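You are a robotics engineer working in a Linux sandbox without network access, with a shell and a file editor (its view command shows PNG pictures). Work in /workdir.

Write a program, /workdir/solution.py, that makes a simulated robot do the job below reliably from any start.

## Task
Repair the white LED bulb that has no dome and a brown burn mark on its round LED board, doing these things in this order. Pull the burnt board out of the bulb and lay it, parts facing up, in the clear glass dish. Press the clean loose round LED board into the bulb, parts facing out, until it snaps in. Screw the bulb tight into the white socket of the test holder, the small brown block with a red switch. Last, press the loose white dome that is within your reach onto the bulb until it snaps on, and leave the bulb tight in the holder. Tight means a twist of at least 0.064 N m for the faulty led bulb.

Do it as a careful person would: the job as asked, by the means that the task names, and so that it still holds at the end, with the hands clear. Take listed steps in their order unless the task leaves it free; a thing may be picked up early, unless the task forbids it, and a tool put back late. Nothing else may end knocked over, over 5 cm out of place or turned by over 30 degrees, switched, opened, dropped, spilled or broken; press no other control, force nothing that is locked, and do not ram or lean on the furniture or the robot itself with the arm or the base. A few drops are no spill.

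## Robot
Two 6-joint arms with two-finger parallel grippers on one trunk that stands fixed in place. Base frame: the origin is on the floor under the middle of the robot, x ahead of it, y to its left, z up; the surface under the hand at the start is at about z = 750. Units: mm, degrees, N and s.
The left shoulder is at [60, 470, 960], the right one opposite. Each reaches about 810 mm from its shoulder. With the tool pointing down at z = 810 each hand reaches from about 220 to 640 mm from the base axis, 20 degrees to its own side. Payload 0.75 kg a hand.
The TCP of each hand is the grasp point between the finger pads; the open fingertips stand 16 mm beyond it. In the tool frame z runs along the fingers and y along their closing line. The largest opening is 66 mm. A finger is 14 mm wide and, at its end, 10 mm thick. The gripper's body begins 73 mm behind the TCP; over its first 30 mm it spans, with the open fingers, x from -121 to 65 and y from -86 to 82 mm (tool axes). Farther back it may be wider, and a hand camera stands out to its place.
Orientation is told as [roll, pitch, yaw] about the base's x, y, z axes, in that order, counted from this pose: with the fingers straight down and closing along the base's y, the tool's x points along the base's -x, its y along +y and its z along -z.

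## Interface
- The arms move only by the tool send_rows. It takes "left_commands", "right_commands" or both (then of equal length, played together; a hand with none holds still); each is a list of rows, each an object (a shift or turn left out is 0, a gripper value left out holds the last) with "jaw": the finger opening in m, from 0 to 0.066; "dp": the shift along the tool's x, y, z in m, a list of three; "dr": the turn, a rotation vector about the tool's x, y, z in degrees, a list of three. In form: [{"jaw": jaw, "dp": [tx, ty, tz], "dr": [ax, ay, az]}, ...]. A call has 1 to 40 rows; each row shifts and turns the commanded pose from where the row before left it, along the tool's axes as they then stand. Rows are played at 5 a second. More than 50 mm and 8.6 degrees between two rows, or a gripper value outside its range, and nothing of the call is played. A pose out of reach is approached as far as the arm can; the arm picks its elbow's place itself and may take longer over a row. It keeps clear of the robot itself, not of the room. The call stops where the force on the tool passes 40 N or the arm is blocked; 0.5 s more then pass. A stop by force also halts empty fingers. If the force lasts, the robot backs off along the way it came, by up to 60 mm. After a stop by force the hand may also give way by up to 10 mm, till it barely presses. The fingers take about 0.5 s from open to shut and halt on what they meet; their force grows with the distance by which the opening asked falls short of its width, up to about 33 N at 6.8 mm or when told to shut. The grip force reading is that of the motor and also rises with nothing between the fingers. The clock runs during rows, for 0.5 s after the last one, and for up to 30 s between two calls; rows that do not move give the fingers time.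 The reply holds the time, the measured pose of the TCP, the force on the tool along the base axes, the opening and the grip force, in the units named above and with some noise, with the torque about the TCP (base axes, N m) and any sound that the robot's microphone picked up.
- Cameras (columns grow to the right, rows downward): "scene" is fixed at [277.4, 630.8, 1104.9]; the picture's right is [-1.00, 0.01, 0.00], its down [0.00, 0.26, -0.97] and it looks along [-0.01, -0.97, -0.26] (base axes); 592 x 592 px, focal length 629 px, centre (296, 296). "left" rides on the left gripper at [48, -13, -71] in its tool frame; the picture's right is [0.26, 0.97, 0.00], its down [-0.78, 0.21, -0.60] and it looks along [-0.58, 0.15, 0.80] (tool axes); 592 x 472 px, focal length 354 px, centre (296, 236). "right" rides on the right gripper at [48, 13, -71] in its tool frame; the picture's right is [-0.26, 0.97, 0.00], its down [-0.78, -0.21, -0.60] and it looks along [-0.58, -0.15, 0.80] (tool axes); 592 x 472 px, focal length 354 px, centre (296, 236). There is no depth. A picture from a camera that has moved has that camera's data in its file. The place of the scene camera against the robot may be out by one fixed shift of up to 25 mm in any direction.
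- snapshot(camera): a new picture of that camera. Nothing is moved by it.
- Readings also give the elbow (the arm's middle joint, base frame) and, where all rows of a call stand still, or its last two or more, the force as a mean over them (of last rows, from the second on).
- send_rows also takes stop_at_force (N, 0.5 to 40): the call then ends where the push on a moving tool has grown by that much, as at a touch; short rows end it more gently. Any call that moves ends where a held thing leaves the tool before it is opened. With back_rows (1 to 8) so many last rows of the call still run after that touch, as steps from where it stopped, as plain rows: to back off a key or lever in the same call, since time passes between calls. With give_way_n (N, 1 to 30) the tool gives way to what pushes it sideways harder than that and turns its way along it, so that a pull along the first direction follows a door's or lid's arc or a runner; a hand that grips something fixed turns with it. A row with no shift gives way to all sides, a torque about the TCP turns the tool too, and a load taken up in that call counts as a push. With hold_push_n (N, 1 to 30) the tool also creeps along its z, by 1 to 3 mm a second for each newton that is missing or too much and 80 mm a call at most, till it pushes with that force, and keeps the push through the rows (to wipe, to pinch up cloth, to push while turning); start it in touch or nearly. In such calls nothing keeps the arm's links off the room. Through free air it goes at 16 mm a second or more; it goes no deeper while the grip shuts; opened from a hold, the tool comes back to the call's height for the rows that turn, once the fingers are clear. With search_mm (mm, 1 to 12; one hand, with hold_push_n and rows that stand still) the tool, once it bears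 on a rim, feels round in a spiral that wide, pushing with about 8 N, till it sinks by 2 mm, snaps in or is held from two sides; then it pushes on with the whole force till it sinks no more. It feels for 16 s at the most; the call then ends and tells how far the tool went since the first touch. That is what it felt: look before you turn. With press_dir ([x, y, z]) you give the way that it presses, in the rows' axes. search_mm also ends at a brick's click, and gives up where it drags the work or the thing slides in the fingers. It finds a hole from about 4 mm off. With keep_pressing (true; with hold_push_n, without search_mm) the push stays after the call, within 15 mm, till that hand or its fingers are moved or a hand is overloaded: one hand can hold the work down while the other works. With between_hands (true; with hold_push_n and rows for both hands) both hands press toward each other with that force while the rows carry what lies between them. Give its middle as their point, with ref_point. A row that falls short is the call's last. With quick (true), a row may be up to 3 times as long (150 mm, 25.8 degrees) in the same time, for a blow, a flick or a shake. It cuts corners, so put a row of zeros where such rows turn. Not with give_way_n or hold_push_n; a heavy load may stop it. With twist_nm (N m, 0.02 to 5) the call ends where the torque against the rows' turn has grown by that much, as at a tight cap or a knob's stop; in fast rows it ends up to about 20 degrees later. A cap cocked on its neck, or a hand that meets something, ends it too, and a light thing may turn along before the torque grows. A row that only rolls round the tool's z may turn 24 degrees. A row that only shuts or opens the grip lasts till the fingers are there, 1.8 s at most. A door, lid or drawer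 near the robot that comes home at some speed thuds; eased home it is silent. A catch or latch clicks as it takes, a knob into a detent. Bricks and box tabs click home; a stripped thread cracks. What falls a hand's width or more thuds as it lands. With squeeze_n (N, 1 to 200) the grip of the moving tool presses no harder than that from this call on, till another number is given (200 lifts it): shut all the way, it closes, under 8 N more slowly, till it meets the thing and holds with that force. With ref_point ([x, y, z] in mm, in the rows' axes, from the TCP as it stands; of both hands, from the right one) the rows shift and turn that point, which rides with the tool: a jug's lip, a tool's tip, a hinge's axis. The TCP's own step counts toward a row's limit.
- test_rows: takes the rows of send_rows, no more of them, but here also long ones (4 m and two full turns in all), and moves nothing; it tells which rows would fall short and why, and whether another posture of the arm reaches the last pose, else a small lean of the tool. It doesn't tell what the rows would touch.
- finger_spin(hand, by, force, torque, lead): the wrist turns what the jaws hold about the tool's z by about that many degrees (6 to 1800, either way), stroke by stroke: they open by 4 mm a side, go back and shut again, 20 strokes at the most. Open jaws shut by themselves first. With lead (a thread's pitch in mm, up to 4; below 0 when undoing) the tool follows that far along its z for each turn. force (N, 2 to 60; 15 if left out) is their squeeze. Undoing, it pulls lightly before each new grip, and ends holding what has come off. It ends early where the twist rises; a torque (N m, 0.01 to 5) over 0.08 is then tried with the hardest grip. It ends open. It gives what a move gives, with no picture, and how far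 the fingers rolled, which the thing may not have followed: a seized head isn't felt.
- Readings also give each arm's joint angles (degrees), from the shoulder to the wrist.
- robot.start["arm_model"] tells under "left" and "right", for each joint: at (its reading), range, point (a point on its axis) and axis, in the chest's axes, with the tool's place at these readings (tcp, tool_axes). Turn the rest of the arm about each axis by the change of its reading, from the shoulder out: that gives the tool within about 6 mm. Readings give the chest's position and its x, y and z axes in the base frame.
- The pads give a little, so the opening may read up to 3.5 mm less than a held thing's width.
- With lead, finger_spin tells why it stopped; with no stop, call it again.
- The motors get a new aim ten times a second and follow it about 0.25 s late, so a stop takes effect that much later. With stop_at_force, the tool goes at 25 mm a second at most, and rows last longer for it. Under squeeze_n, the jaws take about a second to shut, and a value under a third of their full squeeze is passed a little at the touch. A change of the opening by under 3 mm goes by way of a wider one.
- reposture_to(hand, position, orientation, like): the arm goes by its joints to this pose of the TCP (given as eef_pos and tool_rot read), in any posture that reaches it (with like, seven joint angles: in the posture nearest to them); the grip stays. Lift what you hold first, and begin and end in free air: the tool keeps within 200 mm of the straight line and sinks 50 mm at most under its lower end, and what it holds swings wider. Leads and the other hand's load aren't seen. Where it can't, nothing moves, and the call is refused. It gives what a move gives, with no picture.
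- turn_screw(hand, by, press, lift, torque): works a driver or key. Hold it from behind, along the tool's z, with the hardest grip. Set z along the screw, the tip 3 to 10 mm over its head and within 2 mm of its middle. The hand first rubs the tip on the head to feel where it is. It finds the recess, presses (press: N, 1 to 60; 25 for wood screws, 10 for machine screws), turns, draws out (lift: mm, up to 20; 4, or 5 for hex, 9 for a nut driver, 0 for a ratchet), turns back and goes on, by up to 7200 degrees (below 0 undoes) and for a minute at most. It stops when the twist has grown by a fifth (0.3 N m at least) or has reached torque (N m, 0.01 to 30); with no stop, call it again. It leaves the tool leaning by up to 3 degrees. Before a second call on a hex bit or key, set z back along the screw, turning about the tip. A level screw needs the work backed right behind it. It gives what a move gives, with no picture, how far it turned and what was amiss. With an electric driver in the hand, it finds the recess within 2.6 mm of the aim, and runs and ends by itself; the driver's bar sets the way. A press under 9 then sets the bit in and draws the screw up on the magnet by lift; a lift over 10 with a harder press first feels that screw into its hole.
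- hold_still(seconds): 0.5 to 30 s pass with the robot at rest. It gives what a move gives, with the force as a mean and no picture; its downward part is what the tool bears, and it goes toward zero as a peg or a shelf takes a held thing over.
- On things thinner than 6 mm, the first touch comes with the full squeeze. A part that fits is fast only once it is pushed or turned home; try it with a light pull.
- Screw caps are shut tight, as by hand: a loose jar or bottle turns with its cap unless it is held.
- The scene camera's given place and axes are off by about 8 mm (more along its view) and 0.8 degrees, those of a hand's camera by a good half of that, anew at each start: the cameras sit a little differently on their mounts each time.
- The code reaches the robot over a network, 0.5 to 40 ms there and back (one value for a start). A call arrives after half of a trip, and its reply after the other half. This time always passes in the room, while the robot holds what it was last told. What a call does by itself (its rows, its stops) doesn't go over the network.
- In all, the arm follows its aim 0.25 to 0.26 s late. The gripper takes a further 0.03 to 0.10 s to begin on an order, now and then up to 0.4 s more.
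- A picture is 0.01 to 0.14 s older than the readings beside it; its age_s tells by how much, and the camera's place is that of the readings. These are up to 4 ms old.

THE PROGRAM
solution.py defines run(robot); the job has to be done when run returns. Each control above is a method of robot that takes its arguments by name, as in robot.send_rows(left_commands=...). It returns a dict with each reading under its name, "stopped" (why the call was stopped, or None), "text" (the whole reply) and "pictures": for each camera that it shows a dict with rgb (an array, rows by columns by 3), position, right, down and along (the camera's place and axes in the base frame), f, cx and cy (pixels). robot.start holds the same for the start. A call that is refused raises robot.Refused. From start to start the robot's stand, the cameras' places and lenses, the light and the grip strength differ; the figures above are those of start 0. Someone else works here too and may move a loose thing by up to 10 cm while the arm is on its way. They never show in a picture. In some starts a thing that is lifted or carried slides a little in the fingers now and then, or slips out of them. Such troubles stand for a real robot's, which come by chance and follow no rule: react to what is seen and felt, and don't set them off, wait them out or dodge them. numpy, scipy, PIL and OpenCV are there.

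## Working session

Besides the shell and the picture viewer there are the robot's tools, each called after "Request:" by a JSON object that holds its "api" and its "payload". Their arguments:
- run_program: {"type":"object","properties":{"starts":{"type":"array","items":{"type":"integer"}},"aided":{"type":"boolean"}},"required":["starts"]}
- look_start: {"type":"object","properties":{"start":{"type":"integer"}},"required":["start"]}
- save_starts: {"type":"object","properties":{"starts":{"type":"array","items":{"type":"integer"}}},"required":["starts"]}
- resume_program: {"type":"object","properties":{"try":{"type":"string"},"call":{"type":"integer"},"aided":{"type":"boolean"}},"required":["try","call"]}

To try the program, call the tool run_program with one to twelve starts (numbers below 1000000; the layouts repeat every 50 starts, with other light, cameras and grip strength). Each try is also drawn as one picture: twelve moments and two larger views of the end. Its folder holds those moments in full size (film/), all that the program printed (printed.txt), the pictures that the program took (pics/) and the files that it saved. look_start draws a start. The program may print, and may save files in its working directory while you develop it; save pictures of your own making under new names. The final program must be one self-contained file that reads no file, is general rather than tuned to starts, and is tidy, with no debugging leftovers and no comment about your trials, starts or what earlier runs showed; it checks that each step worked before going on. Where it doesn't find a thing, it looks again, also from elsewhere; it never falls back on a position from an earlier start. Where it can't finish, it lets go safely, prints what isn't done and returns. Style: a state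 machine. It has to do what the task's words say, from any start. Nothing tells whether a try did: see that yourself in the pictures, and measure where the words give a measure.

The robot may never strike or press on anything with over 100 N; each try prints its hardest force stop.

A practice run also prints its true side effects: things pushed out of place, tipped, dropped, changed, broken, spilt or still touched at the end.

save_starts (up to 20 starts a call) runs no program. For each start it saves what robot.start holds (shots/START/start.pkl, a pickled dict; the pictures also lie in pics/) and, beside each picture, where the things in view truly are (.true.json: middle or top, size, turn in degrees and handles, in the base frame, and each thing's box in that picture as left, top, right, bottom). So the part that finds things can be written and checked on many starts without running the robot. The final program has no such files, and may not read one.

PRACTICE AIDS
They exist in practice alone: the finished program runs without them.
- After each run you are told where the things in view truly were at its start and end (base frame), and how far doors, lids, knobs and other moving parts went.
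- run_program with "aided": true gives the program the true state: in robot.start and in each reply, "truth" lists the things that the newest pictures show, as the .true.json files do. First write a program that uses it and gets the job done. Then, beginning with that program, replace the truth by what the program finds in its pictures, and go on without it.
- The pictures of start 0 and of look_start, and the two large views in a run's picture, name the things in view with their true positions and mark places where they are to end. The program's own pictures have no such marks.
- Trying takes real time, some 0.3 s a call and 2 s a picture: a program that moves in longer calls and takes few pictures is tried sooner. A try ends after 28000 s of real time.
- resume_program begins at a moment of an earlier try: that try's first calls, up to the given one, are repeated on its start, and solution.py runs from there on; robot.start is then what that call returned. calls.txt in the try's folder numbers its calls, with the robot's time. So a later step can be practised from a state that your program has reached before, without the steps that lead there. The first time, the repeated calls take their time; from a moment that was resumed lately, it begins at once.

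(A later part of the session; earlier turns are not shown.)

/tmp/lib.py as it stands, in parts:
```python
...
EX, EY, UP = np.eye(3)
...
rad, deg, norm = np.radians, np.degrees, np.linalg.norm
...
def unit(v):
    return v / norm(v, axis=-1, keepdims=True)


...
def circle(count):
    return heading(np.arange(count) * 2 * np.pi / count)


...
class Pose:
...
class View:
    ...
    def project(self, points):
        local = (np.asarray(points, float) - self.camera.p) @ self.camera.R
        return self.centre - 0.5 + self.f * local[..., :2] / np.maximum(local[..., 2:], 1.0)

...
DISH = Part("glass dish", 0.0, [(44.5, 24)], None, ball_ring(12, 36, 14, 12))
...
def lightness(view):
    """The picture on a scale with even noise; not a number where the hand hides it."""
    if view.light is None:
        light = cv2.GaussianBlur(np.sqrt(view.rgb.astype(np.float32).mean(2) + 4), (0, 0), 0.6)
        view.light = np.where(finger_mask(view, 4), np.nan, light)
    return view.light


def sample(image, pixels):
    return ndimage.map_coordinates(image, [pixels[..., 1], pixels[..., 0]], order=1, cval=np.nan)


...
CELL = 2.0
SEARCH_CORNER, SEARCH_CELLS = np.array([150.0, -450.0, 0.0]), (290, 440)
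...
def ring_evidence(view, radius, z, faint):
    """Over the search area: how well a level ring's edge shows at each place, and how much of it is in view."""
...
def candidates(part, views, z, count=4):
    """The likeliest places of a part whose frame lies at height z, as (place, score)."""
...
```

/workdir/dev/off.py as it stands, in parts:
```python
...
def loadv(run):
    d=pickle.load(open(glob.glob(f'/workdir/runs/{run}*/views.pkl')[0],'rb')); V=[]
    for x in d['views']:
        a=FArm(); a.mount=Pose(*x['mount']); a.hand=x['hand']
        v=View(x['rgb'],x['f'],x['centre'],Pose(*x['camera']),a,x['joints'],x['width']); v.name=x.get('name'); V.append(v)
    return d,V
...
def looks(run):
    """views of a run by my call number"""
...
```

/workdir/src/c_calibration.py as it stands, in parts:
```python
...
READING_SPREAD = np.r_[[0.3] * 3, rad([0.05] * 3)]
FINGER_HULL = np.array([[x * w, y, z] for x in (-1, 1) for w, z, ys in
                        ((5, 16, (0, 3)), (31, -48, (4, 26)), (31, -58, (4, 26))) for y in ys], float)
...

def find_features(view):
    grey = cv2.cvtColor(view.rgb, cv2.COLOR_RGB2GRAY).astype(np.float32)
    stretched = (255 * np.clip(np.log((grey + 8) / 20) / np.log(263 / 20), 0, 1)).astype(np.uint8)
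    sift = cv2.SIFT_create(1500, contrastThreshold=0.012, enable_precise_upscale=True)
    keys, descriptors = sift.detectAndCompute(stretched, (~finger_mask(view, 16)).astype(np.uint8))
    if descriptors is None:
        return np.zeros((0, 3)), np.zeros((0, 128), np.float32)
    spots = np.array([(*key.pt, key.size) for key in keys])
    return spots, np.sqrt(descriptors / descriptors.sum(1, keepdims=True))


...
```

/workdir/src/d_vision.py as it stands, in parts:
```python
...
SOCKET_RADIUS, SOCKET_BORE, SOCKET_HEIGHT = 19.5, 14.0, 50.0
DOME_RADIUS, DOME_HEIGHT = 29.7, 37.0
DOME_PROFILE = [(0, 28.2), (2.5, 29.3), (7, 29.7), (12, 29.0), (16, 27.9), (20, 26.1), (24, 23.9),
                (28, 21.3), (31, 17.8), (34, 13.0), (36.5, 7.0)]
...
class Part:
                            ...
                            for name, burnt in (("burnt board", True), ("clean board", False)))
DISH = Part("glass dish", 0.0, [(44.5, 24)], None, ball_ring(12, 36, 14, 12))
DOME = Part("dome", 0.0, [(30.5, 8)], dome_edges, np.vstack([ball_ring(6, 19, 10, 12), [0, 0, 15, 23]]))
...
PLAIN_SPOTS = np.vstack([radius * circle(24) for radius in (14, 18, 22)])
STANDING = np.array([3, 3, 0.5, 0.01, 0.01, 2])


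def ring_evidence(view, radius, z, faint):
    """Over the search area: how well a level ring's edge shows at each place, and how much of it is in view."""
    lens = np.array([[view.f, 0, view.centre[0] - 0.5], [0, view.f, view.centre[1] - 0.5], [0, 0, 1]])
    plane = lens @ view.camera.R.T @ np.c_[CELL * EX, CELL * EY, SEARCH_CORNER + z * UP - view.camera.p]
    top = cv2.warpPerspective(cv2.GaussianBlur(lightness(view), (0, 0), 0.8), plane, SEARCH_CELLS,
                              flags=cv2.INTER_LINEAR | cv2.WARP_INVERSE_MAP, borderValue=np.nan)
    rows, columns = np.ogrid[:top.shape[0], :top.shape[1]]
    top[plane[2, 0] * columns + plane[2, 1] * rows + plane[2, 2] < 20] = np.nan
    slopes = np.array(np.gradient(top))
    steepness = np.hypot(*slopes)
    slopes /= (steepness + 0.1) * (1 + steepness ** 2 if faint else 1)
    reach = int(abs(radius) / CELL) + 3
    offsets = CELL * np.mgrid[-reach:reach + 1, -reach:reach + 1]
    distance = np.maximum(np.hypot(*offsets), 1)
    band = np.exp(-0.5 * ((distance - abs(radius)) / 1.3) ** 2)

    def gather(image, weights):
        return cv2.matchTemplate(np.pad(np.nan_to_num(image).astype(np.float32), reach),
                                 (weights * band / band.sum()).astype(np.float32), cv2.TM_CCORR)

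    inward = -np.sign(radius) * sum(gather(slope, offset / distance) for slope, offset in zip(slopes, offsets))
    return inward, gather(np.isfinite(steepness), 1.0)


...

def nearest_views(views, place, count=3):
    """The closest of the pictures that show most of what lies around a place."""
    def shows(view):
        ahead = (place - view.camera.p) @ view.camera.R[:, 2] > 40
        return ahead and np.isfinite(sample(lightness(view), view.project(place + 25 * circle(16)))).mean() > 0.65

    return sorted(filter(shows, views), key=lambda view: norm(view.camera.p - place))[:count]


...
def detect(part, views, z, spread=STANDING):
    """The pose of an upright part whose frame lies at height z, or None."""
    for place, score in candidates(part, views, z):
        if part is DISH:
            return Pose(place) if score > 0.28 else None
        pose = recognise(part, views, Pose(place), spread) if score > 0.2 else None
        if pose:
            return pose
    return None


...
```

View /workdir/v/m.png

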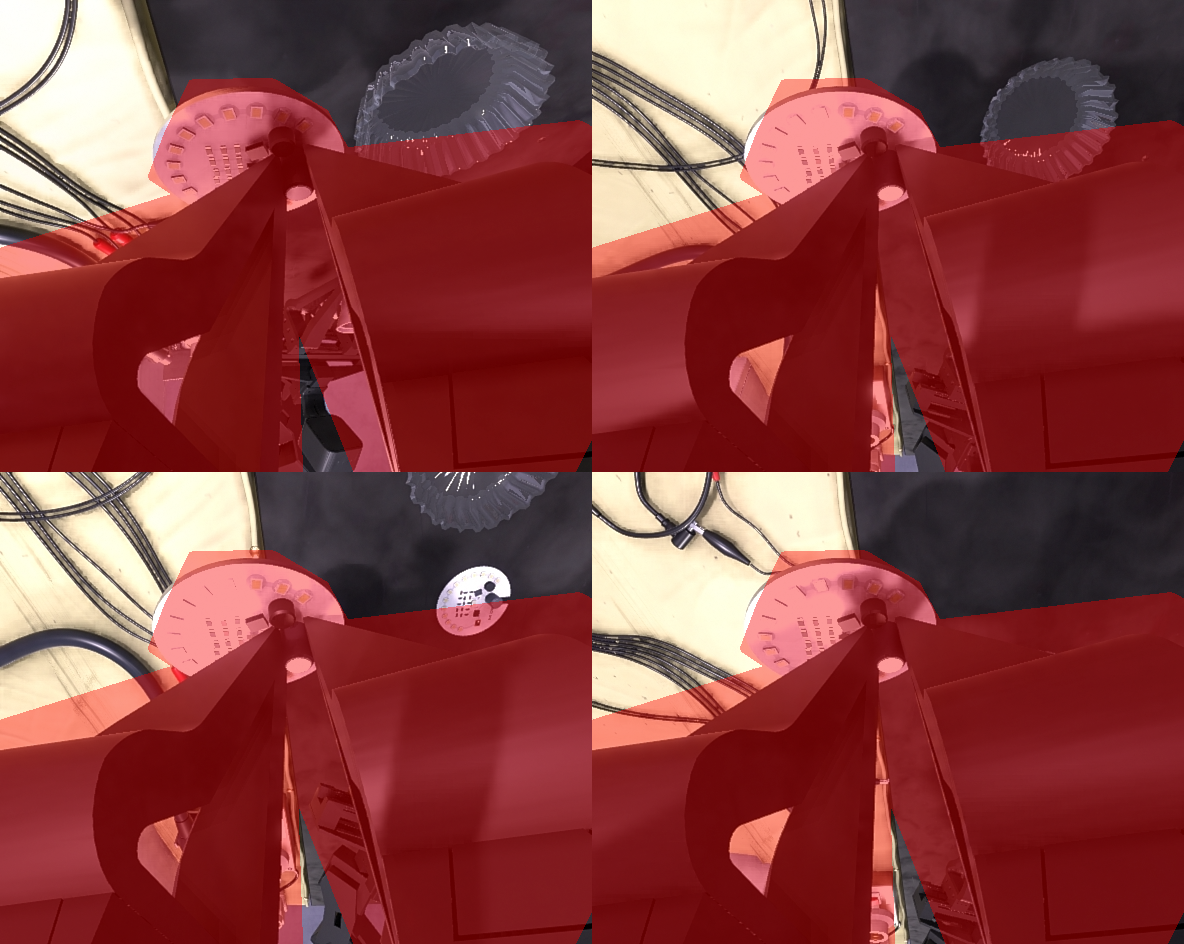

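```bash
cd /workdir && cat > t.py <<'EOF'
exec(open('dev/off.py').read())
for run in ('024_start6','024_start7','024_start9','024_start12'):
    d,V=loadv(run); T=d['T']; c=np.array(T['glass dish']['centre'],float); 
    if run.endswith('6'): print(T['glass dish'])
    for i,v in enumerate(V):
        sh,se=ring_evidence(v,44.5,d['table']+24,True)
        r,cc=((c-SEARCH_CORNER)/CELL).round().astype(int)[[1,0]]
        if se[r,cc]<0.3: continue
        sc=np.where(se>0.35,sh/np.maximum(se,0.35),0)
        near=sc[r-5:r+6,cc-5:cc+6].max(); sc2=sc.copy(); sc2[r-12:r+13,cc-12:cc+13]=0
        sight=unit(c-v.camera.p)
        print(run,i,'seen %.2f ang %.0f dist %.0f  true %.2f false %.2f'%(se[r,cc],deg(np.arccos(-sight[2])),norm(c-v.camera.p),near,sc2.max()), 'false full %.2f'%(sc2*(se>0.8)).max())
EOF
python3 t.py
```

```text
{'name': 'glass dish', 'centre': [320.0, -250.0, 763.0], 'size': [92.0, 90.0, 25.0], 'yaw': -90.0, 'tilt': 0, 'foot_top_z': [750.0, 775.0]}
024_start6 0 seen 0.86 ang 17 dist 352  true 0.49 false 0.40 false full 0.36
024_start6 4 seen 0.53 ang 9 dist 282  true 0.39 false 0.53 false full 0.34
024_start6 5 seen 0.75 ang 32 dist 253  true 0.43 false 0.37 false full 0.31
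024_start6 7 seen 0.85 ang 14 dist 320  true 0.43 false 0.43 false full 0.31
024_start6 8 seen 1.00 ang 18 dist 256  true 0.50 false 0.47 false full 0.35
024_start7 0 seen 1.00 ang 25 dist 360  true 0.55 false 0.38 false full 0.33
024_start7 1 seen 0.51 ang 37 dist 340  true 0.48 false 0.40 false full 0.32
024_start7 2 seen 0.73 ang 24 dist 251  true 0.47 false 0.41 false full 0.30
024_start7 3 seen 0.65 ang 38 dist 285  true 0.37 false 0.50 false full 0.40
024_start7 4 seen 1.00 ang 17 dist 274  true 0.49 false 0.33 false full 0.30
024_start7 5 seen 0.70 ang 35 dist 252  true 0.43 false 0.46 false full 0.34
024_start7 7 seen 0.70 ang 9 dist 312  true 0.51 false 0.48 false full 0.34
024_start7 8 seen 0.67 ang 36 dist 292  true 0.36 false 0.40 false full 0.40
024_start7 9 seen 0.75 ang 35 dist 205  true 0.40 false 0.45 false full 0.35
024_start7 11 seen 0.46 ang 42 dist 364  true 0.40 false 0.38 false full 0.29
024_start7 13 seen 0.38 ang 57 dist 394  true 0.33 false 0.39 false full 0.33
024_start7 16 seen 0.62 ang 57 dist 358  true 0.40 false 0.39 false full 0.39
024_start9 0 seen 1.00 ang 23 dist 352  true 0.54 false 0.44 false full 0.32
024_start9 1 seen 0.82 ang 30 dist 313  true 0.49 false 0.50 false full 0.32
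024_start9 2 seen 0.82 ang 18 dist 234  true 0.48 false 0.49 false full 0.32
024_start9 3 seen 1.00 ang 35 dist 256  true 0.42 false 0.47 false full 0.39
024_start9 4 seen 1.00 ang 19 dist 281  true 0.47 false 0.35 false full 0.30
024_start9 5 seen 0.71 ang 27 dist 230  true 0.40 false 0.50 false full 0.35
024_start9 7 seen 0.73 ang 11 dist 301  true 0.52 false 0.36 false full 0.29
024_start9 8 seen 0.51 ang 36 dist 290  true 0.34 false 0.40 false full 0.32
024_start9 9 seen 0.61 ang 26 dist 186  true 0.46 false 0.46 false full 0.34
024_start9 11 seen 0.99 ang 36 dist 341  true 0.45 false 0.48 false full 0.34
024_start9 13 seen 0.60 ang 53 dist 364  true 0.36 false 0.42 false full 0.30
024_start9 16 seen 0.77 ang 52 dist 325  true 0.35 false 0.39 false full 0.29
024_start12 0 seen 0.99 ang 18 dist 335  true 0.48 false 0.41 false full 0.36
024_start12 4 seen 0.61 ang 10 dist 266  true 0.39 false 0.42 false full 0.33
024_start12 5 seen 0.71 ang 34 dist 241  true 0.46 false 0.37 false full 0.30
024_start12 7 seen 0.75 ang 15 dist 309  true 0.45 false 0.45 false full 0.34
024_start12 8 seen 1.00 ang 18 dist 244  true 0.51 false 0.42 false full 0.36
```

```bash
cd /workdir && cat > t.py <<'EOF'
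exec(open('dev/off.py').read())
def top_view(view,z,blur):
    lens = np.array([[view.f, 0, view.centre[0] - 0.5], [0, view.f, view.centre[1] - 0.5], [0, 0, 1]])
    plane = lens @ view.camera.R.T @ np.c_[CELL * EX, CELL * EY, SEARCH_CORNER + z * UP - view.camera.p]
    top = cv2.warpPerspective(cv2.GaussianBlur(lightness(view), (0, 0), blur), plane, SEARCH_CELLS,flags=cv2.INTER_LINEAR | cv2.WARP_INVERSE_MAP, borderValue=np.nan)
    rows, columns = np.ogrid[:top.shape[0], :top.shape[1]]
    top[plane[2, 0] * columns + plane[2, 1] * rows + plane[2, 2] < 20] = np.nan
    return top
def spokes(view,z,g0,rad0=36,w=5):
    top=top_view(view,z,0.5)
    gy,gx=np.gradient(top); g=gx+1j*gy
    t=g*g/(np.abs(g)**2+g0**2)
    reach=int(50/CELL); o=CELL*np.mgrid[-reach:reach+1,-reach:reach+1]; zc=o[1]+1j*o[0]; dist=np.maximum(np.abs(zc),1)
    band=np.exp(-0.5*((dist-rad0)/w)**2); k=-(zc/dist)**2
    def gather(image, weights):
        return cv2.matchTemplate(np.pad(np.nan_to_num(image).astype(np.float32), reach),(weights * band / band.sum()).astype(np.float32), cv2.TM_CCORR)
    return gather(t.real,k.real)+gather(t.imag,k.imag), gather(np.isfinite(top),1.0)
sets=[]
for run in ('024_start6','024_start7','024_start9','024_start12'):
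    d,V=loadv(run); T=d['T']; c=np.array(T['glass dish']['centre'],float); sets+=[(run,i,v,c,d['table']) for i,v in enumerate(V)]
sets+=[('026',n,v,np.array([370,-200,763.]),750) for n,v in looks('026').items()]
for run,i,v,c,tab in sets:
    r,cc=((c-SEARCH_CORNER)/CELL).round().astype(int)[[1,0]]
    sh,se=ring_evidence(v,44.5,tab+24,True)
    if se[r,cc]<0.3: continue
    out=''
    for g0 in (0.1,0.25):
        sp,se2=spokes(v,tab+13,g0)
        for sc in (sp/np.maximum(se2,0.5), np.sqrt(np.maximum(sp/np.maximum(se2,0.5),0)*np.maximum(sh/np.maximum(se,0.5),0))):
            near=sc[r-5:r+6,cc-5:cc+6].max(); sc2=sc.copy(); sc2[r-15:r+16,cc-15:cc+16]=0
            out+=' | %.2f %.2f'%(near,sc2.max())
    sight=unit(c-v.camera.p)
    print(run,i,'seen %.2f ang %.0f dist %.0f'%(se[r,cc],deg(np.arccos(-sight[2])),norm(c-v.camera.p)),out)
EOF
python3 t.py
```

```text
024_start6 0 seen 0.86 ang 17 dist 352  | -0.04 0.29 | 0.00 0.20 | -0.05 0.24 | 0.00 0.18
024_start6 4 seen 0.53 ang 9 dist 282  | 0.05 0.39 | 0.11 0.19 | 0.04 0.34 | 0.09 0.17
024_start6 5 seen 0.75 ang 32 dist 253  | 0.08 0.37 | 0.11 0.18 | 0.05 0.32 | 0.08 0.16
024_start6 7 seen 0.85 ang 14 dist 320  | 0.03 0.28 | 0.09 0.22 | 0.03 0.23 | 0.08 0.20
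024_start6 8 seen 1.00 ang 18 dist 256  | -0.01 0.38 | 0.00 0.16 | -0.03 0.30 | 0.00 0.15
024_start7 0 seen 1.00 ang 25 dist 360  | -0.10 0.33 | 0.00 0.18 | -0.09 0.28 | 0.00 0.16
024_start7 1 seen 0.51 ang 37 dist 340  | 0.01 0.28 | 0.00 0.21 | -0.04 0.23 | 0.00 0.18
024_start7 2 seen 0.73 ang 24 dist 251  | 0.07 0.29 | 0.15 0.19 | 0.03 0.24 | 0.10 0.17
024_start7 3 seen 0.65 ang 38 dist 285  | 0.07 0.33 | 0.11 0.21 | 0.04 0.26 | 0.06 0.17
024_start7 4 seen 1.00 ang 17 dist 274  | -0.09 0.25 | 0.00 0.18 | -0.08 0.21 | 0.00 0.15
024_start7 5 seen 0.70 ang 35 dist 252  | 0.06 0.28 | 0.10 0.18 | 0.02 0.18 | 0.05 0.16
024_start7 7 seen 0.70 ang 9 dist 312  | 0.03 0.31 | 0.13 0.18 | 0.01 0.26 | 0.08 0.17
024_start7 8 seen 0.67 ang 36 dist 292  | 0.02 0.34 | 0.07 0.16 | 0.01 0.27 | 0.03 0.13
024_start7 9 seen 0.75 ang 35 dist 205  | 0.07 0.31 | 0.10 0.22 | 0.03 0.25 | 0.07 0.19
024_start7 11 seen 0.46 ang 42 dist 364  | -0.01 0.29 | 0.00 0.16 | -0.03 0.26 | 0.00 0.13
024_start7 13 seen 0.38 ang 57 dist 394  | 0.02 0.31 | 0.00 0.24 | 0.00 0.26 | 0.00 0.20
024_start7 16 seen 0.62 ang 57 dist 358  | 0.07 0.31 | 0.09 0.18 | 0.04 0.27 | 0.05 0.17
024_start9 0 seen 1.00 ang 23 dist 352  | -0.09 0.29 | 0.00 0.18 | -0.06 0.21 | 0.00 0.16
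024_start9 1 seen 0.82 ang 30 dist 313  | 0.01 0.33 | 0.04 0.22 | -0.01 0.23 | 0.00 0.19
024_start9 2 seen 0.82 ang 18 dist 234  | -0.00 0.30 | 0.00 0.21 | -0.03 0.26 | 0.00 0.18
024_start9 3 seen 1.00 ang 35 dist 256  | 0.02 0.32 | 0.05 0.24 | -0.00 0.28 | 0.00 0.18
024_start9 4 seen 1.00 ang 19 dist 281  | -0.04 0.32 | 0.00 0.18 | -0.05 0.29 | 0.00 0.14
024_start9 5 seen 0.71 ang 27 dist 230  | -0.06 0.25 | 0.00 0.19 | -0.05 0.20 | 0.00 0.17
024_start9 7 seen 0.73 ang 11 dist 301  | -0.06 0.35 | 0.00 0.18 | -0.06 0.30 | 0.00 0.16
024_start9 8 seen 0.51 ang 36 dist 290  | 0.05 0.25 | 0.06 0.18 | 0.05 0.22 | 0.06 0.15
024_start9 9 seen 0.61 ang 26 dist 186  | 0.08 0.28 | 0.19 0.18 | 0.03 0.23 | 0.12 0.15
024_start9 11 seen 0.99 ang 36 dist 341  | 0.04 0.27 | 0.07 0.18 | 0.01 0.24 | 0.04 0.16
024_start9 13 seen 0.60 ang 53 dist 364  | 0.13 0.35 | 0.11 0.23 | 0.08 0.28 | 0.08 0.19
024_start9 16 seen 0.77 ang 52 dist 325  | 0.01 0.30 | 0.00 0.17 | -0.01 0.26 | 0.00 0.14
024_start12 0 seen 0.99 ang 18 dist 335  | -0.06 0.29 | 0.00 0.20 | -0.06 0.25 | 0.00 0.19
024_start12 4 seen 0.61 ang 10 dist 266  | 0.06 0.42 | 0.11 0.18 | 0.05 0.35 | 0.10 0.16
024_start12 5 seen 0.71 ang 34 dist 241  | 0.05 0.35 | 0.08 0.17 | 0.03 0.29 | 0.07 0.15
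024_start12 7 seen 0.75 ang 15 dist 309  | -0.02 0.29 | 0.00 0.19 | -0.01 0.25 | 0.00 0.17
024_start12 8 seen 1.00 ang 18 dist 244  | -0.03 0.29 | 0.00 0.19 | -0.05 0.23 | 0.00 0.15
026 106 seen 0.51 ang 49 dist 198  | -0.12 0.30 | 0.00 0.14 | -0.09 0.29 | 0.00 0.12
026 109 seen 0.51 ang 28 dist 285  | -0.10 0.27 | 0.00 0.19 | -0.08 0.24 | 0.00 0.17
026 112 seen 0.35 ang 21 dist 269  | 0.01 0.30 | 0.06 0.17 | 0.02 0.24 | 0.05 0.16
026 118 seen 0.37 ang 20 dist 271  | -0.07 0.26 | 0.00 0.15 | -0.05 0.23 | 0.00 0.14/workdir/t.py:12: RuntimeWarning: invalid value encountered in divide
  t=g*g/(np.abs(g)**2+g0**2)
```

```bash
cd /workdir && cat > t.py <<'EOF'
exec(open('dev/off.py').read())
def glass(view,place):
    inner,outer=(np.mean([sample(lightness(view),view.project(place+r*circle(60)+24*UP)) for r in rs],0) for rs in ((35,37.5,40,42),(49,51,53)))
    c=(inner/outer)[np.isfinite(inner/outer)]
    return len(c)/60,(np.mean((c>1.04)&(c<1.6)) if len(c) else 0),(np.median(c) if len(c) else 0)
sets=[]
for run in ('024_start6','024_start7','024_start8','024_start9','024_start10','024_start11','024_start12','024_start13'):
    d,V=loadv(run); T=d['T']; c=np.array(T['glass dish']['centre'],float); sets+=[(run,i,v,c,d['table']) for i,v in enumerate(V)]
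sets+=[('026',n,v,np.array([370,-200,763.]),750) for n,v in looks('026').items()]
for run,i,v,c,tab in sets:
    out=''
    for p,s in candidates(DISH,[v],tab,8):
        se,sh,m=glass(v,p); true=norm((p-c)[:2])<14
        if true or (se>0.35 and sh>0.62): out+=' | %s s%.2f seen %.2f share %.2f med %.2f'%('TRUE' if true else 'f',s,se,sh,m)
    if out: print(run,i,out)
EOF
python3 t.py
```

```text
024_start6 0  | TRUE s0.38 seen 0.87 share 1.00 med 1.16 | TRUE s0.21 seen 0.80 share 0.65 med 1.06
024_start6 2  | f s0.19 seen 0.60 share 0.64 med 1.06
024_start6 3  | f s0.31 seen 1.00 share 0.68 med 1.15
024_start6 4  | f s0.20 seen 1.00 share 0.63 med 1.09 | f s0.20 seen 0.52 share 0.65 med 1.06
024_start6 5  | TRUE s0.29 seen 0.77 share 1.00 med 1.18 | f s0.23 seen 0.87 share 0.65 med 1.09
024_start6 7  | TRUE s0.33 seen 0.78 share 1.00 med 1.16
024_start6 8  | TRUE s0.41 seen 1.00 share 1.00 med 1.18
024_start6 10  | f s0.22 seen 0.75 share 0.67 med 1.07 | f s0.21 seen 1.00 share 0.70 med 1.21
024_start6 12  | f s0.20 seen 0.60 share 0.83 med 1.21
024_start6 14  | f s0.25 seen 0.68 share 0.80 med 1.16
024_start6 16  | f s0.23 seen 0.60 share 0.83 med 1.08
024_start6 18  | f s0.26 seen 1.00 share 0.63 med 1.05 | f s0.25 seen 0.68 share 0.80 med 1.06 | f s0.23 seen 0.70 share 0.67 med 1.05 | f s0.22 seen 0.83 share 0.64 med 1.05
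024_start6 19  | f s0.22 seen 0.68 share 0.66 med 1.17 | f s0.19 seen 0.62 share 0.89 med 1.43 | f s0.16 seen 0.83 share 0.64 med 1.25 | f s0.15 seen 0.65 share 0.72 med 1.22
024_start7 0  | TRUE s0.46 seen 1.00 share 1.00 med 1.19
024_start7 2  | TRUE s0.31 seen 0.68 share 1.00 med 1.18 | f s0.23 seen 0.87 share 0.71 med 1.09
024_start7 3  | f s0.30 seen 1.00 share 0.68 med 1.15 | f s0.27 seen 1.00 share 0.72 med 1.14 | f s0.25 seen 1.00 share 0.73 med 1.16
024_start7 4  | TRUE s0.41 seen 1.00 share 1.00 med 1.18 | f s0.19 seen 1.00 share 0.63 med 1.06
024_start7 5  | f s0.28 seen 1.00 share 0.68 med 1.06 | TRUE s0.27 seen 0.73 share 1.00 med 1.23
024_start7 6  | f s0.26 seen 1.00 share 0.70 med 1.49 | f s0.19 seen 0.72 share 0.72 med 1.18
024_start7 7  | TRUE s0.34 seen 0.75 share 1.00 med 1.17
024_start7 8  | f s0.29 seen 0.80 share 0.77 med 1.06 | TRUE s0.24 seen 0.72 share 0.95 med 1.17 | f s0.20 seen 0.77 share 0.65 med 1.08
024_start7 9  | f s0.27 seen 0.87 share 0.71 med 1.11 | TRUE s0.25 seen 0.60 share 1.00 med 1.19
024_start7 10  | f s0.28 seen 1.00 share 0.63 med 1.05
024_start7 12  | f s0.19 seen 0.82 share 0.63 med 1.19
024_start7 13  | f s0.21 seen 1.00 share 0.67 med 1.08
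024_start7 14  | f s0.26 seen 1.00 share 0.63 med 1.05
024_start7 16  | f s0.26 seen 0.75 share 0.73 med 1.15 | TRUE s0.24 seen 0.67 share 0.75 med 1.20 | TRUE s0.21 seen 0.63 share 0.76 med 1.16
024_start7 18  | f s0.27 seen 1.00 share 0.65 med 1.05 | f s0.22 seen 1.00 share 0.63 med 1.08 | f s0.19 seen 0.73 share 0.75 med 1.09
024_start7 19  | f s0.20 seen 1.00 share 0.65 med 1.09 | f s0.17 seen 0.75 share 0.62 med 1.21
024_start8 0  | TRUE s0.42 seen 1.00 share 1.00 med 1.17 | f s0.22 seen 0.80 share 0.67 med 1.08
024_start8 1  | f s0.28 seen 0.75 share 0.73 med 1.13 | f s0.24 seen 0.80 share 0.69 med 1.07
024_start8 3  | f s0.29 seen 1.00 share 0.63 med 1.16 | f s0.25 seen 0.80 share 0.65 med 1.14 | f s0.24 seen 1.00 share 0.63 med 1.24
024_start8 4  | TRUE s0.29 seen 0.92 share 1.00 med 1.30 | TRUE s0.18 seen 0.85 share 0.55 med 1.05
024_start8 5  | TRUE s0.34 seen 0.83 share 1.00 med 1.18 | f s0.25 seen 1.00 share 0.63 med 1.06
024_start8 6  | f s0.36 seen 1.00 share 0.67 med 1.11 | f s0.31 seen 1.00 share 0.63 med 1.12
024_start8 7  | TRUE s0.23 seen 0.53 share 1.00 med 1.19
024_start8 8  | TRUE s0.34 seen 0.70 share 1.00 med 1.16 | f s0.30 seen 1.00 share 0.65 med 1.11 | f s0.23 seen 0.83 share 0.66 med 1.06
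024_start8 10  | f s0.25 seen 0.82 share 0.65 med 1.07 | f s0.24 seen 1.00 share 0.67 med 1.25
024_start8 12  | f s0.26 seen 0.72 share 0.74 med 1.19
024_start8 13  | f s0.24 seen 0.65 share 0.67 med 1.11
024_start8 14  | f s0.31 seen 0.90 share 0.63 med 1.11
024_start8 16  | f s0.22 seen 0.80 share 0.65 med 1.07
024_start8 17  | f s0.20 seen 0.57 share 0.76 med 1.17
024_start8 18  | f s0.27 seen 1.00 share 0.65 med 1.05 | f s0.23 seen 1.00 share 0.65 med 1.08
024_start9 0  | TRUE s0.45 seen 1.00 share 1.00 med 1.19 | f s0.26 seen 1.00 share 0.63 med 1.07
024_start9 1  | TRUE s0.38 seen 0.83 share 1.00 med 1.18
024_start9 2  | TRUE s0.37 seen 0.82 share 1.00 med 1.17 | f s0.21 seen 1.00 share 0.68 med 1.09 | f s0.20 seen 0.58 share 0.80 med 1.07
024_start9 3  | TRUE s0.35 seen 1.00 share 1.00 med 1.21
024_start9 4  | TRUE s0.39 seen 1.00 share 1.00 med 1.21
024_start9 5  | TRUE s0.26 seen 0.72 share 1.00 med 1.21
024_start9 6  | f s0.20 seen 0.55 share 0.88 med 1.13
024_start9 7  | TRUE s0.35 seen 0.75 share 1.00 med 1.16
024_start9 9  | f s0.28 seen 1.00 share 0.68 med 1.14 | f s0.27 seen 1.00 share 0.70 med 1.12 | TRUE s0.26 seen 0.63 share 1.00 med 1.17
024_start9 10  | f s0.26 seen 1.00 share 0.65 med 1.05 | f s0.22 seen 0.68 share 0.73 med 1.08
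024_start9 11  | TRUE s0.35 seen 0.82 share 1.00 med 1.21
024_start9 13  | f s0.23 seen 1.00 share 0.92 med 1.35 | f s0.22 seen 0.77 share 0.78 med 1.15 | TRUE s0.21 seen 0.57 share 0.76 med 1.14
024_start9 16  | f s0.24 seen 1.00 share 0.67 med 1.09 | TRUE s0.23 seen 0.78 share 0.87 med 1.21 | f s0.19 seen 0.73 share 0.68 med 1.05
024_start9 17  | f s0.19 seen 0.75 share 0.64 med 1.11
024_start9 19  | f s0.24 seen 0.68 share 0.73 med 1.31
024_start10 0  | TRUE s0.47 seen 1.00 share 1.00 med 1.17
024_start10 1  | f s0.20 seen 0.57 share 0.85 med 1.14 | TRUE s0.19 seen 0.50 share 1.00 med 1.15
024_start10 3  | TRUE s0.37 seen 0.75 share 1.00 med 1.18 | f s0.24 seen 0.82 share 0.63 med 1.12
024_start10 4  | TRUE s0.40 seen 1.00 share 1.00 med 1.21 | f s0.21 seen 0.75 share 0.69 med 1.05 | f s0.20 seen 0.72 share 0.65 med 1.12 | TRUE s0.19 seen 1.00 share 0.57 med 1.05
024_start10 5  | TRUE s0.38 seen 0.95 share 1.00 med 1.18 | f s0.27 seen 1.00 share 0.67 med 1.06 | f s0.19 seen 0.63 share 0.63 med 1.19
024_start10 7  | TRUE s0.24 seen 0.60 share 1.00 med 1.16
024_start10 8  | f s0.32 seen 1.00 share 0.65 med 1.11 | TRUE s0.30 seen 0.65 share 1.00 med 1.21 | f s0.25 seen 1.00 share 0.65 med 1.05
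024_start10 9  | f s0.23 seen 1.00 share 0.67 med 1.09 | f s0.20 seen 0.65 share 0.64 med 1.20
024_start10 10  | f s0.26 seen 0.78 share 0.70 med 1.08 | f s0.21 seen 1.00 share 0.65 med 1.15
024_start10 11  | TRUE s0.26 seen 0.62 share 1.00 med 1.17
024_start10 13  | f s0.26 seen 0.78 share 0.68 med 1.21 | f s0.24 seen 1.00 share 0.68 med 1.08 | f s0.21 seen 0.67 share 0.65 med 1.24
024_start10 16  | TRUE s0.25 seen 0.70 share 0.76 med 1.20 | f s0.24 seen 1.00 share 0.63 med 1.11
024_start10 17  | f s0.23 seen 1.00 share 0.70 med 1.30
024_start10 18  | f s0.18 seen 1.00 share 0.67 med 1.12
024_start11 0  | TRUE s0.48 seen 1.00 share 1.00 med 1.17 | f s0.29 seen 1.00 share 0.63 med 1.07 | f s0.22 seen 0.93 share 0.62 med 1.06 | TRUE s0.21 seen 1.00 share 0.62 med 1.06
024_start11 2  | f s0.19 seen 0.82 share 0.63 med 1.09
024_start11 3  | f s0.26 seen 1.00 share 0.63 med 1.13 | f s0.24 seen 1.00 share 0.72 med 1.11
024_start11 4  | TRUE s0.38 seen 0.88 share 1.00 med 1.17 | f s0.23 seen 0.87 share 0.69 med 1.08 | TRUE s0.21 seen 0.83 share 0.62 med 1.07
024_start11 5  | TRUE s0.41 seen 1.00 share 1.00 med 1.19 | f s0.25 seen 1.00 share 0.63 med 1.06
024_start11 6  | f s0.27 seen 0.78 share 0.64 med 1.06
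024_start11 7  | TRUE s0.36 seen 0.88 share 1.00 med 1.17 | f s0.21 seen 0.70 share 0.67 med 1.10
024_start11 8  | TRUE s0.40 seen 0.90 share 0.98 med 1.19 | f s0.22 seen 0.62 share 0.68 med 1.06 | f s0.20 seen 0.83 share 0.64 med 1.09
024_start11 9  | f s0.21 seen 0.82 share 0.69 med 1.09
024_start11 10  | f s0.25 seen 1.00 share 0.68 med 1.14 | f s0.22 seen 0.65 share 0.69 med 1.07 | f s0.22 seen 1.00 share 0.63 med 1.11
024_start11 11  | f s0.24 seen 1.00 share 1.00 med 1.21 | f s0.20 seen 1.00 share 0.65 med 1.21
024_start11 16  | TRUE s0.22 seen 0.65 share 0.72 med 1.12
024_start11 17  | f s0.22 seen 1.00 share 0.75 med 1.26
024_start12 0  | TRUE s0.40 seen 1.00 share 1.00 med 1.19 | f s0.25 seen 1.00 share 0.63 med 1.07 | f s0.24 seen 0.87 share 0.63 med 1.06 | f s0.22 seen 0.87 share 0.63 med 1.08
024_start12 3  | f s0.24 seen 1.00 share 0.68 med 1.15 | f s0.23 seen 1.00 share 0.65 med 1.09
024_start12 4  | TRUE s0.22 seen 0.62 share 1.00 med 1.30
024_start12 5  | TRUE s0.29 seen 0.72 share 1.00 med 1.18 | f s0.25 seen 1.00 share 0.67 med 1.06 | f s0.20 seen 0.62 share 0.76 med 1.17
024_start12 7  | TRUE s0.30 seen 0.72 share 1.00 med 1.16 | f s0.23 seen 0.70 share 0.71 med 1.10
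024_start12 8  | TRUE s0.42 seen 1.00 share 1.00 med 1.17 | f s0.30 seen 1.00 share 0.65 med 1.12 | f s0.22 seen 1.00 share 0.65 med 1.08
024_start12 10  | f s0.22 seen 1.00 share 0.73 med 1.21
024_start12 12  | f s0.16 seen 0.82 share 0.67 med 1.35 | f s0.16 seen 0.52 share 0.87 med 1.20
024_start12 14  | f s0.22 seen 0.62 share 0.73 med 1.12
024_start12 18  | f s0.26 seen 1.00 share 0.67 med 1.05 | f s0.22 seen 0.72 share 0.74 med 1.06 | f s0.20 seen 1.00 share 0.63 med 1.12
024_start12 19  | f s0.20 seen 0.62 share 0.73 med 1.23 | f s0.16 seen 1.00 share 0.67 med 1.14 | f s0.16 seen 0.63 share 0.66 med 1.14 | f s0.15 seen 0.83 share 0.64 med 1.23
024_start13 0  | TRUE s0.45 seen 1.00 share 1.00 med 1.18 | f s0.22 seen 0.72 share 0.65 med 1.06
024_start13 1  | TRUE s0.36 seen 0.83 share 1.00 med 1.18 | f s0.27 seen 0.78 share 0.66 med 1.06 | f s0.23 seen 0.95 share 0.63 med 1.05
024_start13 2  | TRUE s0.40 seen 1.00 share 1.00 med 1.20
024_start13 3  | TRUE s0.29 seen 0.78 share 1.00 med 1.20
024_start13 4  | TRUE s0.40 seen 1.00 share 1.00 med 1.17 | TRUE s0.17 seen 1.00 share 0.67 med 1.06
024_start13 5  | TRUE s0.19 seen 0.55 share 1.00 med 1.23
024_start13 6  | f s0.23 seen 0.75 share 0.69 med 1.08 | f s0.20 seen 0.63 share 0.74 med 1.07
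024_start13 7  | TRUE s0.42 seen 0.98 share 1.00 med 1.18
024_start13 8  | TRUE s0.32 seen 0.75 share 1.00 med 1.20 | f s0.26 seen 1.00 share 0.63 med 1.05 | f s0.21 seen 0.75 share 0.64 med 1.05
024_start13 9  | TRUE s0.25 seen 0.57 share 1.00 med 1.21
024_start13 13  | f s0.21 seen 1.00 share 0.70 med 1.24
024_start13 14  | f s0.27 seen 1.00 share 0.65 med 1.05 | f s0.22 seen 1.00 share 0.65 med 1.10
024_start13 16  | f s0.27 seen 0.75 share 0.73 med 1.15 | TRUE s0.24 seen 0.68 share 0.68 med 1.18 | f s0.22 seen 0.67 share 0.70 med 1.15
024_start13 17  | f s0.23 seen 1.00 share 0.70 med 1.22
026 106  | TRUE s0.13 seen 0.52 share 1.00 med 1.30
026 109  | TRUE s0.12 seen 0.53 share 0.84 med 1.41
026 115  | f s0.18 seen 0.63 share 0.63 med 1.07
026 118  | f s0.14 seen 0.50 share 0.83 med 1.14 | f s0.13 seen 0.45 share 0.70 med 1.08
026 124  | f s0.14 seen 0.43 share 0.85 med 1.23
026 127  | f s0.14 seen 0.52 share 0.65 med 1.07 | f s0.11 seen 0.50 share 0.67 med 1.07 | f s0.09 seen 0.43 share 0.65 med 1.05
```

```bash
cd /workdir && python3 - <<'EOF'
import re
s=open('src/d_vision.py').read()
old=s[s.index('def ring_evidence'):s.index('def nearest_views')]
new='''def top_view(view, z):
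    """The picture's lightness laid out over the search area, on the level plane at height z."""
    lens = np.array([[view.f, 0, view.centre[0] - 0.5], [0, view.f, view.centre[1] - 0.5], [0, 0, 1]])
    plane = lens @ view.camera.R.T @ np.c_[CELL * EX, CELL * EY, SEARCH_CORNER + z * UP - view.camera.p]
    top = cv2.warpPerspective(cv2.GaussianBlur(lightness(view), (0, 0), 0.8), plane, SEARCH_CELLS,
                              flags=cv2.INTER_LINEAR | cv2.WARP_INVERSE_MAP, borderValue=np.nan)
    rows, columns = np.ogrid[:top.shape[0], :top.shape[1]]
    top[plane[2, 0] * columns + plane[2, 1] * rows + plane[2, 2] < 20] = np.nan
    return top


def peaks(score, z, count):
    """The best places in a map of the search area, as (place, score)."""
    rows, columns = np.mgrid[:score.shape[0], :score.shape[1]]
    for _ in range(count):
        row, column = np.unravel_index(score.argmax(), score.shape)
        near = np.hypot(rows - row, columns - column) < 7
        peak = near * np.maximum(score - 0.85 * score.max(), 0) + 1e-12 * near
        middle = np.array([np.average(columns, weights=peak), np.average(rows, weights=peak), 0])
        yield SEARCH_CORNER + CELL * middle + z * UP, score.max()
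        score[near] = -1


def ring_evidence(view, radius, z):
    """Over the search area: how well a level ring's edge shows at each place, and how much of it is in view."""
    slopes = np.array(np.gradient(top_view(view, z)))
    steepness = np.hypot(*slopes)
    slopes /= steepness + 0.1
    reach = int(abs(radius) / CELL) + 3
    offsets = CELL * np.mgrid[-reach:reach + 1, -reach:reach + 1]
    distance = np.maximum(np.hypot(*offsets), 1)
    band = np.exp(-0.5 * ((distance - abs(radius)) / 1.3) ** 2)

    def gather(image, weights):
        return cv2.matchTemplate(np.pad(np.nan_to_num(image).astype(np.float32), reach),
                                 (weights * band / band.sum()).astype(np.float32), cv2.TM_CCORR)

    inward = -np.sign(radius) * sum(gather(slope, offset / distance) for slope, offset in zip(slopes, offsets))
    return inward, gather(np.isfinite(steepness), 1.0)


def candidates(part, views, z, count=4):
    """The likeliest places of a part whose frame lies at height z, as (place, score)."""
    total, weight = 0.0, 0.2
    for view in views:
        shown, seen = np.mean([ring_evidence(view, radius, z + height) for radius, height in part.rings], 0)
        total, weight = total + shown * seen ** 2, weight + seen ** 3
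    return peaks(total / weight, z, count)


def find_dish(views, z):
    """The clear dish shows as a disc that is, all round, a little lighter than the dark bench."""
    shown, seen = 0.0, 3.0
    for view in views:
        top = cv2.blur(top_view(view, z + DISH_HEIGHT), (3, 3))
        for way in circle(32)[:, 1::-1]:
            inner, outer = (ndimage.shift(top, np.round(-way * radius / CELL), order=0, cval=np.nan)
                            for radius in (DISH_RADIUS - 5, DISH_RADIUS + 5))
            shown += (inner > 1.06 * outer) & (inner < 1.6 * outer) & (outer < BENCH_LIGHTNESS)
            seen += np.isfinite(inner + outer)
    place, score = next(peaks(shown / seen, z, 1))
    find_dish.score=score; find_dish.map=shown/seen
    return Pose(place) if score > 0.72 else None


'''
s=s.replace(old,new)
s=s.replace('''    for place, score in candidates(part, views, z):
        if part is DISH:
            return Pose(place) if score > 0.28 else None
''','''    if part is DISH:
        return find_dish(views, z)
    for place, score in candidates(part, views, z):
''')
s=s.replace('DOME_RADIUS, DOME_HEIGHT = 29.7, 37.0\n','DISH_RADIUS, DISH_HEIGHT = 45.0, 24.0\nDOME_RADIUS, DOME_HEIGHT = 29.7, 37.0\n')
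s=s.replace('DISH = Part("glass dish", 0.0, [(44.5, 24)], None','DISH = Part("glass dish", 0.0, [], None')
s=s.replace('STANDING = np.array','BENCH_LIGHTNESS = 11.0  # at the most\nSTANDING = np.array')
open('src/d_vision.py','w').write(s)
s=open('src/c_calibration.py').read()
print(s[s.index('FINGER_HULL'):s.index('def find_features')])
EOF
cat > t.py <<'EOF'
exec(open('dev/off.py').read())
sets=[]
for run in ('024_start6','024_start7','024_start8','024_start9','024_start10','024_start11','024_start12','024_start13'):
    d,V=loadv(run); T=d['T']; c=np.array(T['glass dish']['centre'],float); sets+=[(run,i,[v],c,d['table']) for i,v in enumerate(V)]+[(run,'ALL',V,c,d['table'])]
sets+=[('026',n,[v],np.array([370,-200,763.]),750) for n,v in looks('026').items()]
F=[];Tr=[]
for run,i,v,c,tab in sets:
    t=time.time(); r=find_dish(v,tab); sc=find_dish.map; t=time.time()-t
    ps=list(peaks(sc.copy(),tab,4))
    tr=[(s,p) for p,s in ps if norm((p-c)[:2])<14]; fa=max(s for p,s in ps if norm((p-c)[:2])>14)
    if i=='ALL' or run=='026': print(run,i,[(round(float(s),2),(p-c)[:2]) for s,p in tr[:1]],round(fa,2),round(t,2))
    else:
        F.append(fa)
        if tr: Tr.append(tr[0][0])
print(np.sort(F)[-20:]); print(np.sort(Tr))
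EOF
python3 t.py
```

```text
FINGER_HULL = np.array([[x * w, y, z] for x in (-1, 1) for w, z, ys in
                        ((5, 16, (0, 3)), (31, -48, (4, 26)), (31, -58, (4, 26))) for y in ys], float)


def finger_mask(view, grow):
    """Pixels that the hand's fingers and their load may cover, widened by `grow` pixels."""
    mask = np.zeros(view.rgb.shape[:2], np.uint8)
    inside = View(view.rgb, view.f, view.centre, view.arm.mount)
    hulls = [(FINGER_HULL + EY * view.width / 2) * [1, side, 1] for side in (-1, 1)]
    for hull in hulls + ([] if view.cover is None else [view.cover]):
        cv2.fillConvexPoly(mask, cv2.convexHull(inside.project(hull).round().astype(np.int32)), 1)
    return cv2.dilate(mask, cv2.getStructuringElement(cv2.MORPH_ELLIPSE, (2 * grow + 1,) * 2)) > 0



024_start6 ALL [(0.94, array([0.1 , 1.02]))] 0.7 1.9
024_start7 ALL [(0.94, array([-2.58, -2.74]))] 0.79 1.87
024_start8 ALL [(0.92, array([-2.8 ,  1.58]))] 0.67 1.78
024_start9 ALL [(0.93, array([3.26, 1.79]))] 0.67 1.85
024_start10 ALL [(0.94, array([-2.59,  2.09]))] 0.65 1.76
024_start11 ALL [(0.95, array([7.72, 0.55]))] 0.67 1.82
024_start12 ALL [(0.91, array([-1.15,  3.18]))] 0.6 1.82
024_start13 ALL [(0.94, array([2.17, 4.91]))] 0.67 1.78
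026 106 [] 0.0 0.1
026 109 [] 0.0 0.12
026 112 [] 0.0 0.1
026 115 [] 0.0 0.11
026 118 [] 0.0 0.1
026 121 [] 0.0 0.11
026 124 [] 0.0 0.1
026 127 [] 0.58 0.12
[0.6  0.6  0.6  0.6  0.62 0.62 0.65 0.65 0.65 0.67 0.67 0.67 0.67 0.67 0.67 0.7  0.7  0.7  0.7  0.77]
[0.62 0.67 0.75 0.77 0.79 0.79 0.8  0.82 0.83 0.84 0.86 0.87 0.88 0.88 0.88 0.88 0.89 0.9  0.91 0.91]
```

```bash
cd /workdir && sed -i 's/top = cv2.blur(top_view(view, z + DISH_HEIGHT), (3, 3))/top = cv2.GaussianBlur(top_view(view, z + DISH_HEIGHT), (3, 3), 0.9)/' src/d_vision.py && python3 t.py
```

```text
024_start6 ALL [(0.98, array([0.  , 0.87]))] 0.45 1.87
024_start7 ALL [(0.95, array([-3.  , -2.53]))] 0.73 1.88
024_start8 ALL [(0.96, array([-2.53,  1.37]))] 0.54 1.89
024_start9 ALL [(0.97, array([3.31, 2.03]))] 0.54 1.92
024_start10 ALL [(0.97, array([-2.42,  2.69]))] 0.74 1.78
024_start11 ALL [(0.96, array([7.75, 0.7 ]))] 0.71 1.77
024_start12 ALL [(0.98, array([-1.36,  2.75]))] 0.62 1.89
024_start13 ALL [(0.95, array([1.84, 5.25]))] 0.59 1.82
026 106 [(0.84, array([-0.69, -1.88]))] 0.69 0.1
026 109 [(0.84, array([-3.39,  3.36]))] 0.77 0.12
026 112 [(0.81, array([-4.21,  3.17]))] 0.73 0.1
026 115 [] 0.73 0.12
026 118 [(0.8, array([-3.8 ,  3.27]))] 0.73 0.1
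026 121 [(0.73, array([-2.25, -0.57]))] 0.62 0.12
026 124 [] 0.73 0.1
026 127 [] 0.62 0.12
[0.78 0.79 0.79 0.79 0.79 0.79 0.79 0.8  0.8  0.8  0.8  0.81 0.81 0.82 0.82 0.82 0.82 0.83 0.85 0.89]
[0.67 0.7  0.7  0.73 0.73 0.73 0.75 0.79 0.79 0.79 0.79 0.8  0.81 0.82 0.82 0.83 0.83 0.83 0.83 0.84 0.84 0.85 0.85 0.86 0.86 0.86 0.86 0.86 0.87 0.87 0.87 0.87 0.88 0.88 0.88 0.88 0.88 0.88 0.88 0.88 0.88 0.88 0.89
 0.89 0.89 0.89 0.89 0.9  0.9  0.9  0.9  0.9  0.9  0.9  0.9  0.9  0.91 0.91 0.91 0.91 0.91 0.91 0.91 0.91 0.91 0.91 0.91 0.91 0.91 0.91 0.91 0.91 0.91 0.91 0.91 0.91]
```

```bash
cd /workdir && cat > t.py <<'EOF'
exec(open('dev/off.py').read())
sets=[]
for run in ('024_start6','024_start7','024_start8','024_start9','024_start10','024_start11','024_start12','024_start13'):
    d,V=loadv(run); T=d['T']; c=np.array(T['glass dish']['centre'],float); sets+=[(run,i,v,c,d['table']) for i,v in enumerate(V)]
sets+=[('026',n,v,np.array([370,-200,763.]),750) for n,v in looks('026').items()]
def maps(view,z):
    top = cv2.GaussianBlur(top_view(view, z + DISH_HEIGHT), (3, 3), 0.9); R=[0]*4; seen=0
    for way in circle(32)[:, 1::-1]:
        i2,i1,o1,o2 = (ndimage.shift(top, np.round(-way * radius / CELL), order=0, cval=np.nan) for radius in (32,40,50,56))
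        ok=np.isfinite(i1+o1); seen=seen+ok
        base=(i1>1.06*o1)&(i1<1.6*o1)&(o1<11)
        R[0]=R[0]+base
        R[1]=R[1]+(base&(i1>1.09*o1))
        R[2]=R[2]+(base&~(np.abs(o2/o1-1)>0.06))
        R[3]=R[3]+(base&~(np.abs(o2/o1-1)>0.4*(i1/o1-1)))
    return [r/(seen+3) for r in R],seen
F=[[] for _ in range(4)];Tr=[[] for _ in range(4)]
for run,i,v,c,tab in sets:
    M,seen=maps(v,tab); r,cc=((c-SEARCH_CORNER)/CELL).round().astype(int)[[1,0]]
    for k,sc in enumerate(M):
        sc2=sc.copy(); sc2[r-9:r+10,cc-9:cc+10]=0; F[k].append(sc2.max())
        if k==3 and sc2.max()>0.68: print(run,i,next(peaks(sc2,750,1)))
        if seen[r,cc]>=16 and unit(c-v.camera.p)[2]<-0.75: Tr[k].append(sc[r-5:r+6,cc-5:cc+6].max())
for k in range(4): print(k,np.sort(F[k])[-12:],np.sort(Tr[k])[:12],np.median(Tr[k]))
EOF
python3 t.py
```

```text
024_start6 3 (array([334., -32., 750.]), np.float64(0.7692307692307693))
024_start6 6 (array([310., -32., 750.]), np.float64(0.7142857142857143))
024_start7 1 (array([442.35,   5.22, 750.  ]), np.float64(0.6956521739130435))
024_start7 2 (array([347.7 , -37.55, 750.  ]), np.float64(0.6923076923076923))
024_start7 3 (array([461.24,  25.82, 750.  ]), np.float64(0.6857142857142857))
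024_start7 9 (array([583.42, 140.05, 750.  ]), np.float64(0.75))
024_start7 11 (array([171.77, 103.11, 750.  ]), np.float64(0.75))
024_start7 19 (array([460.52, -64.93, 750.  ]), np.float64(0.7))
024_start8 6 (array([305.21,  34.37, 750.  ]), np.float64(0.7))
024_start9 1 (array([181.08, -86.22, 750.  ]), np.float64(0.7692307692307693))
024_start9 3 (array([470., 100., 750.]), np.float64(0.8))
024_start9 6 (array([589.99, 193.4 , 750.  ]), np.float64(0.7))
024_start9 13 (array([469.1,  34.9, 750. ]), np.float64(0.7142857142857143))
024_start9 14 (array([694.17,  27.74, 750.  ]), np.float64(0.7))
024_start9 16 (array([448.71,  34.65, 750.  ]), np.float64(0.7407407407407407))
024_start10 1 (array([171.46, -91.54, 750.  ]), np.float64(0.7333333333333333))
024_start10 3 (array([394.,  98., 750.]), np.float64(0.8095238095238095))
024_start10 13 (array([392.,  34., 750.]), np.float64(0.7142857142857143))
024_start10 14 (array([646.49,  27.64, 750.  ]), np.float64(0.7))
024_start10 16 (array([372.,  34., 750.]), np.float64(0.7857142857142857))
024_start11 1 (array([175.29, -85.13, 750.  ]), np.float64(0.75))
024_start11 3 (array([406.87,  29.74, 750.  ]), np.float64(0.7037037037037037))
024_start11 5 (array([ 185.95, -144.43,  750.  ]), np.float64(0.7272727272727273))
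024_start11 12 (array([385.44, -31.42, 750.  ]), np.float64(0.7647058823529411))
024_start11 13 (array([410., -28., 750.]), np.float64(0.8181818181818182))
024_start11 15 (array([201.82, 164.7 , 750.  ]), np.float64(0.7142857142857143))
024_start12 3 (array([330., -32., 750.]), np.float64(0.7857142857142857))
024_start12 16 (array([ 319.78, -229.33,  750.  ]), np.float64(0.7272727272727273))
024_start13 1 (array([698.73, -37.16, 750.  ]), np.float64(0.7))
024_start13 9 (array([687.55, -45.34, 750.  ]), np.float64(0.6875))
024_start13 11 (array([168.41, 109.41, 750.  ]), np.float64(0.6923076923076923))
024_start13 13 (array([ 412.85, -179.45,  750.  ]), np.float64(0.7692307692307693))
024_start13 19 (array([466.  , -56.25, 750.  ]), np.float64(0.7692307692307693))
026 109 (array([512.04, 340.89, 750.  ]), np.float64(0.7142857142857143))
026 115 (array([ 704.  , -229.85,  750.  ]), np.float64(0.7))
026 124 (array([294.51, -85.47, 750.  ]), np.float64(0.7))
0 [0.8  0.8  0.8  0.81 0.81 0.82 0.82 0.82 0.82 0.83 0.85 0.89] [0.84 0.84 0.84 0.85 0.85 0.86 0.86 0.86 0.86 0.86 0.87 0.87] 0.896551724137931
1 [0.78 0.79 0.79 0.8  0.8  0.8  0.81 0.81 0.81 0.82 0.82 0.89] [0.84 0.84 0.84 0.85 0.85 0.85 0.86 0.86 0.86 0.86 0.87 0.87] 0.8928571428571429
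2 [0.75 0.75 0.76 0.76 0.77 0.77 0.77 0.77 0.79 0.79 0.8  0.82] [0.67 0.84 0.84 0.85 0.85 0.86 0.86 0.86 0.86 0.86 0.87 0.87] 0.8928571428571429
3 [0.75 0.75 0.76 0.77 0.77 0.77 0.77 0.79 0.79 0.8  0.81 0.82] [0.84 0.84 0.84 0.85 0.85 0.85 0.86 0.86 0.86 0.86 0.87 0.87] 0.8928571428571429
```

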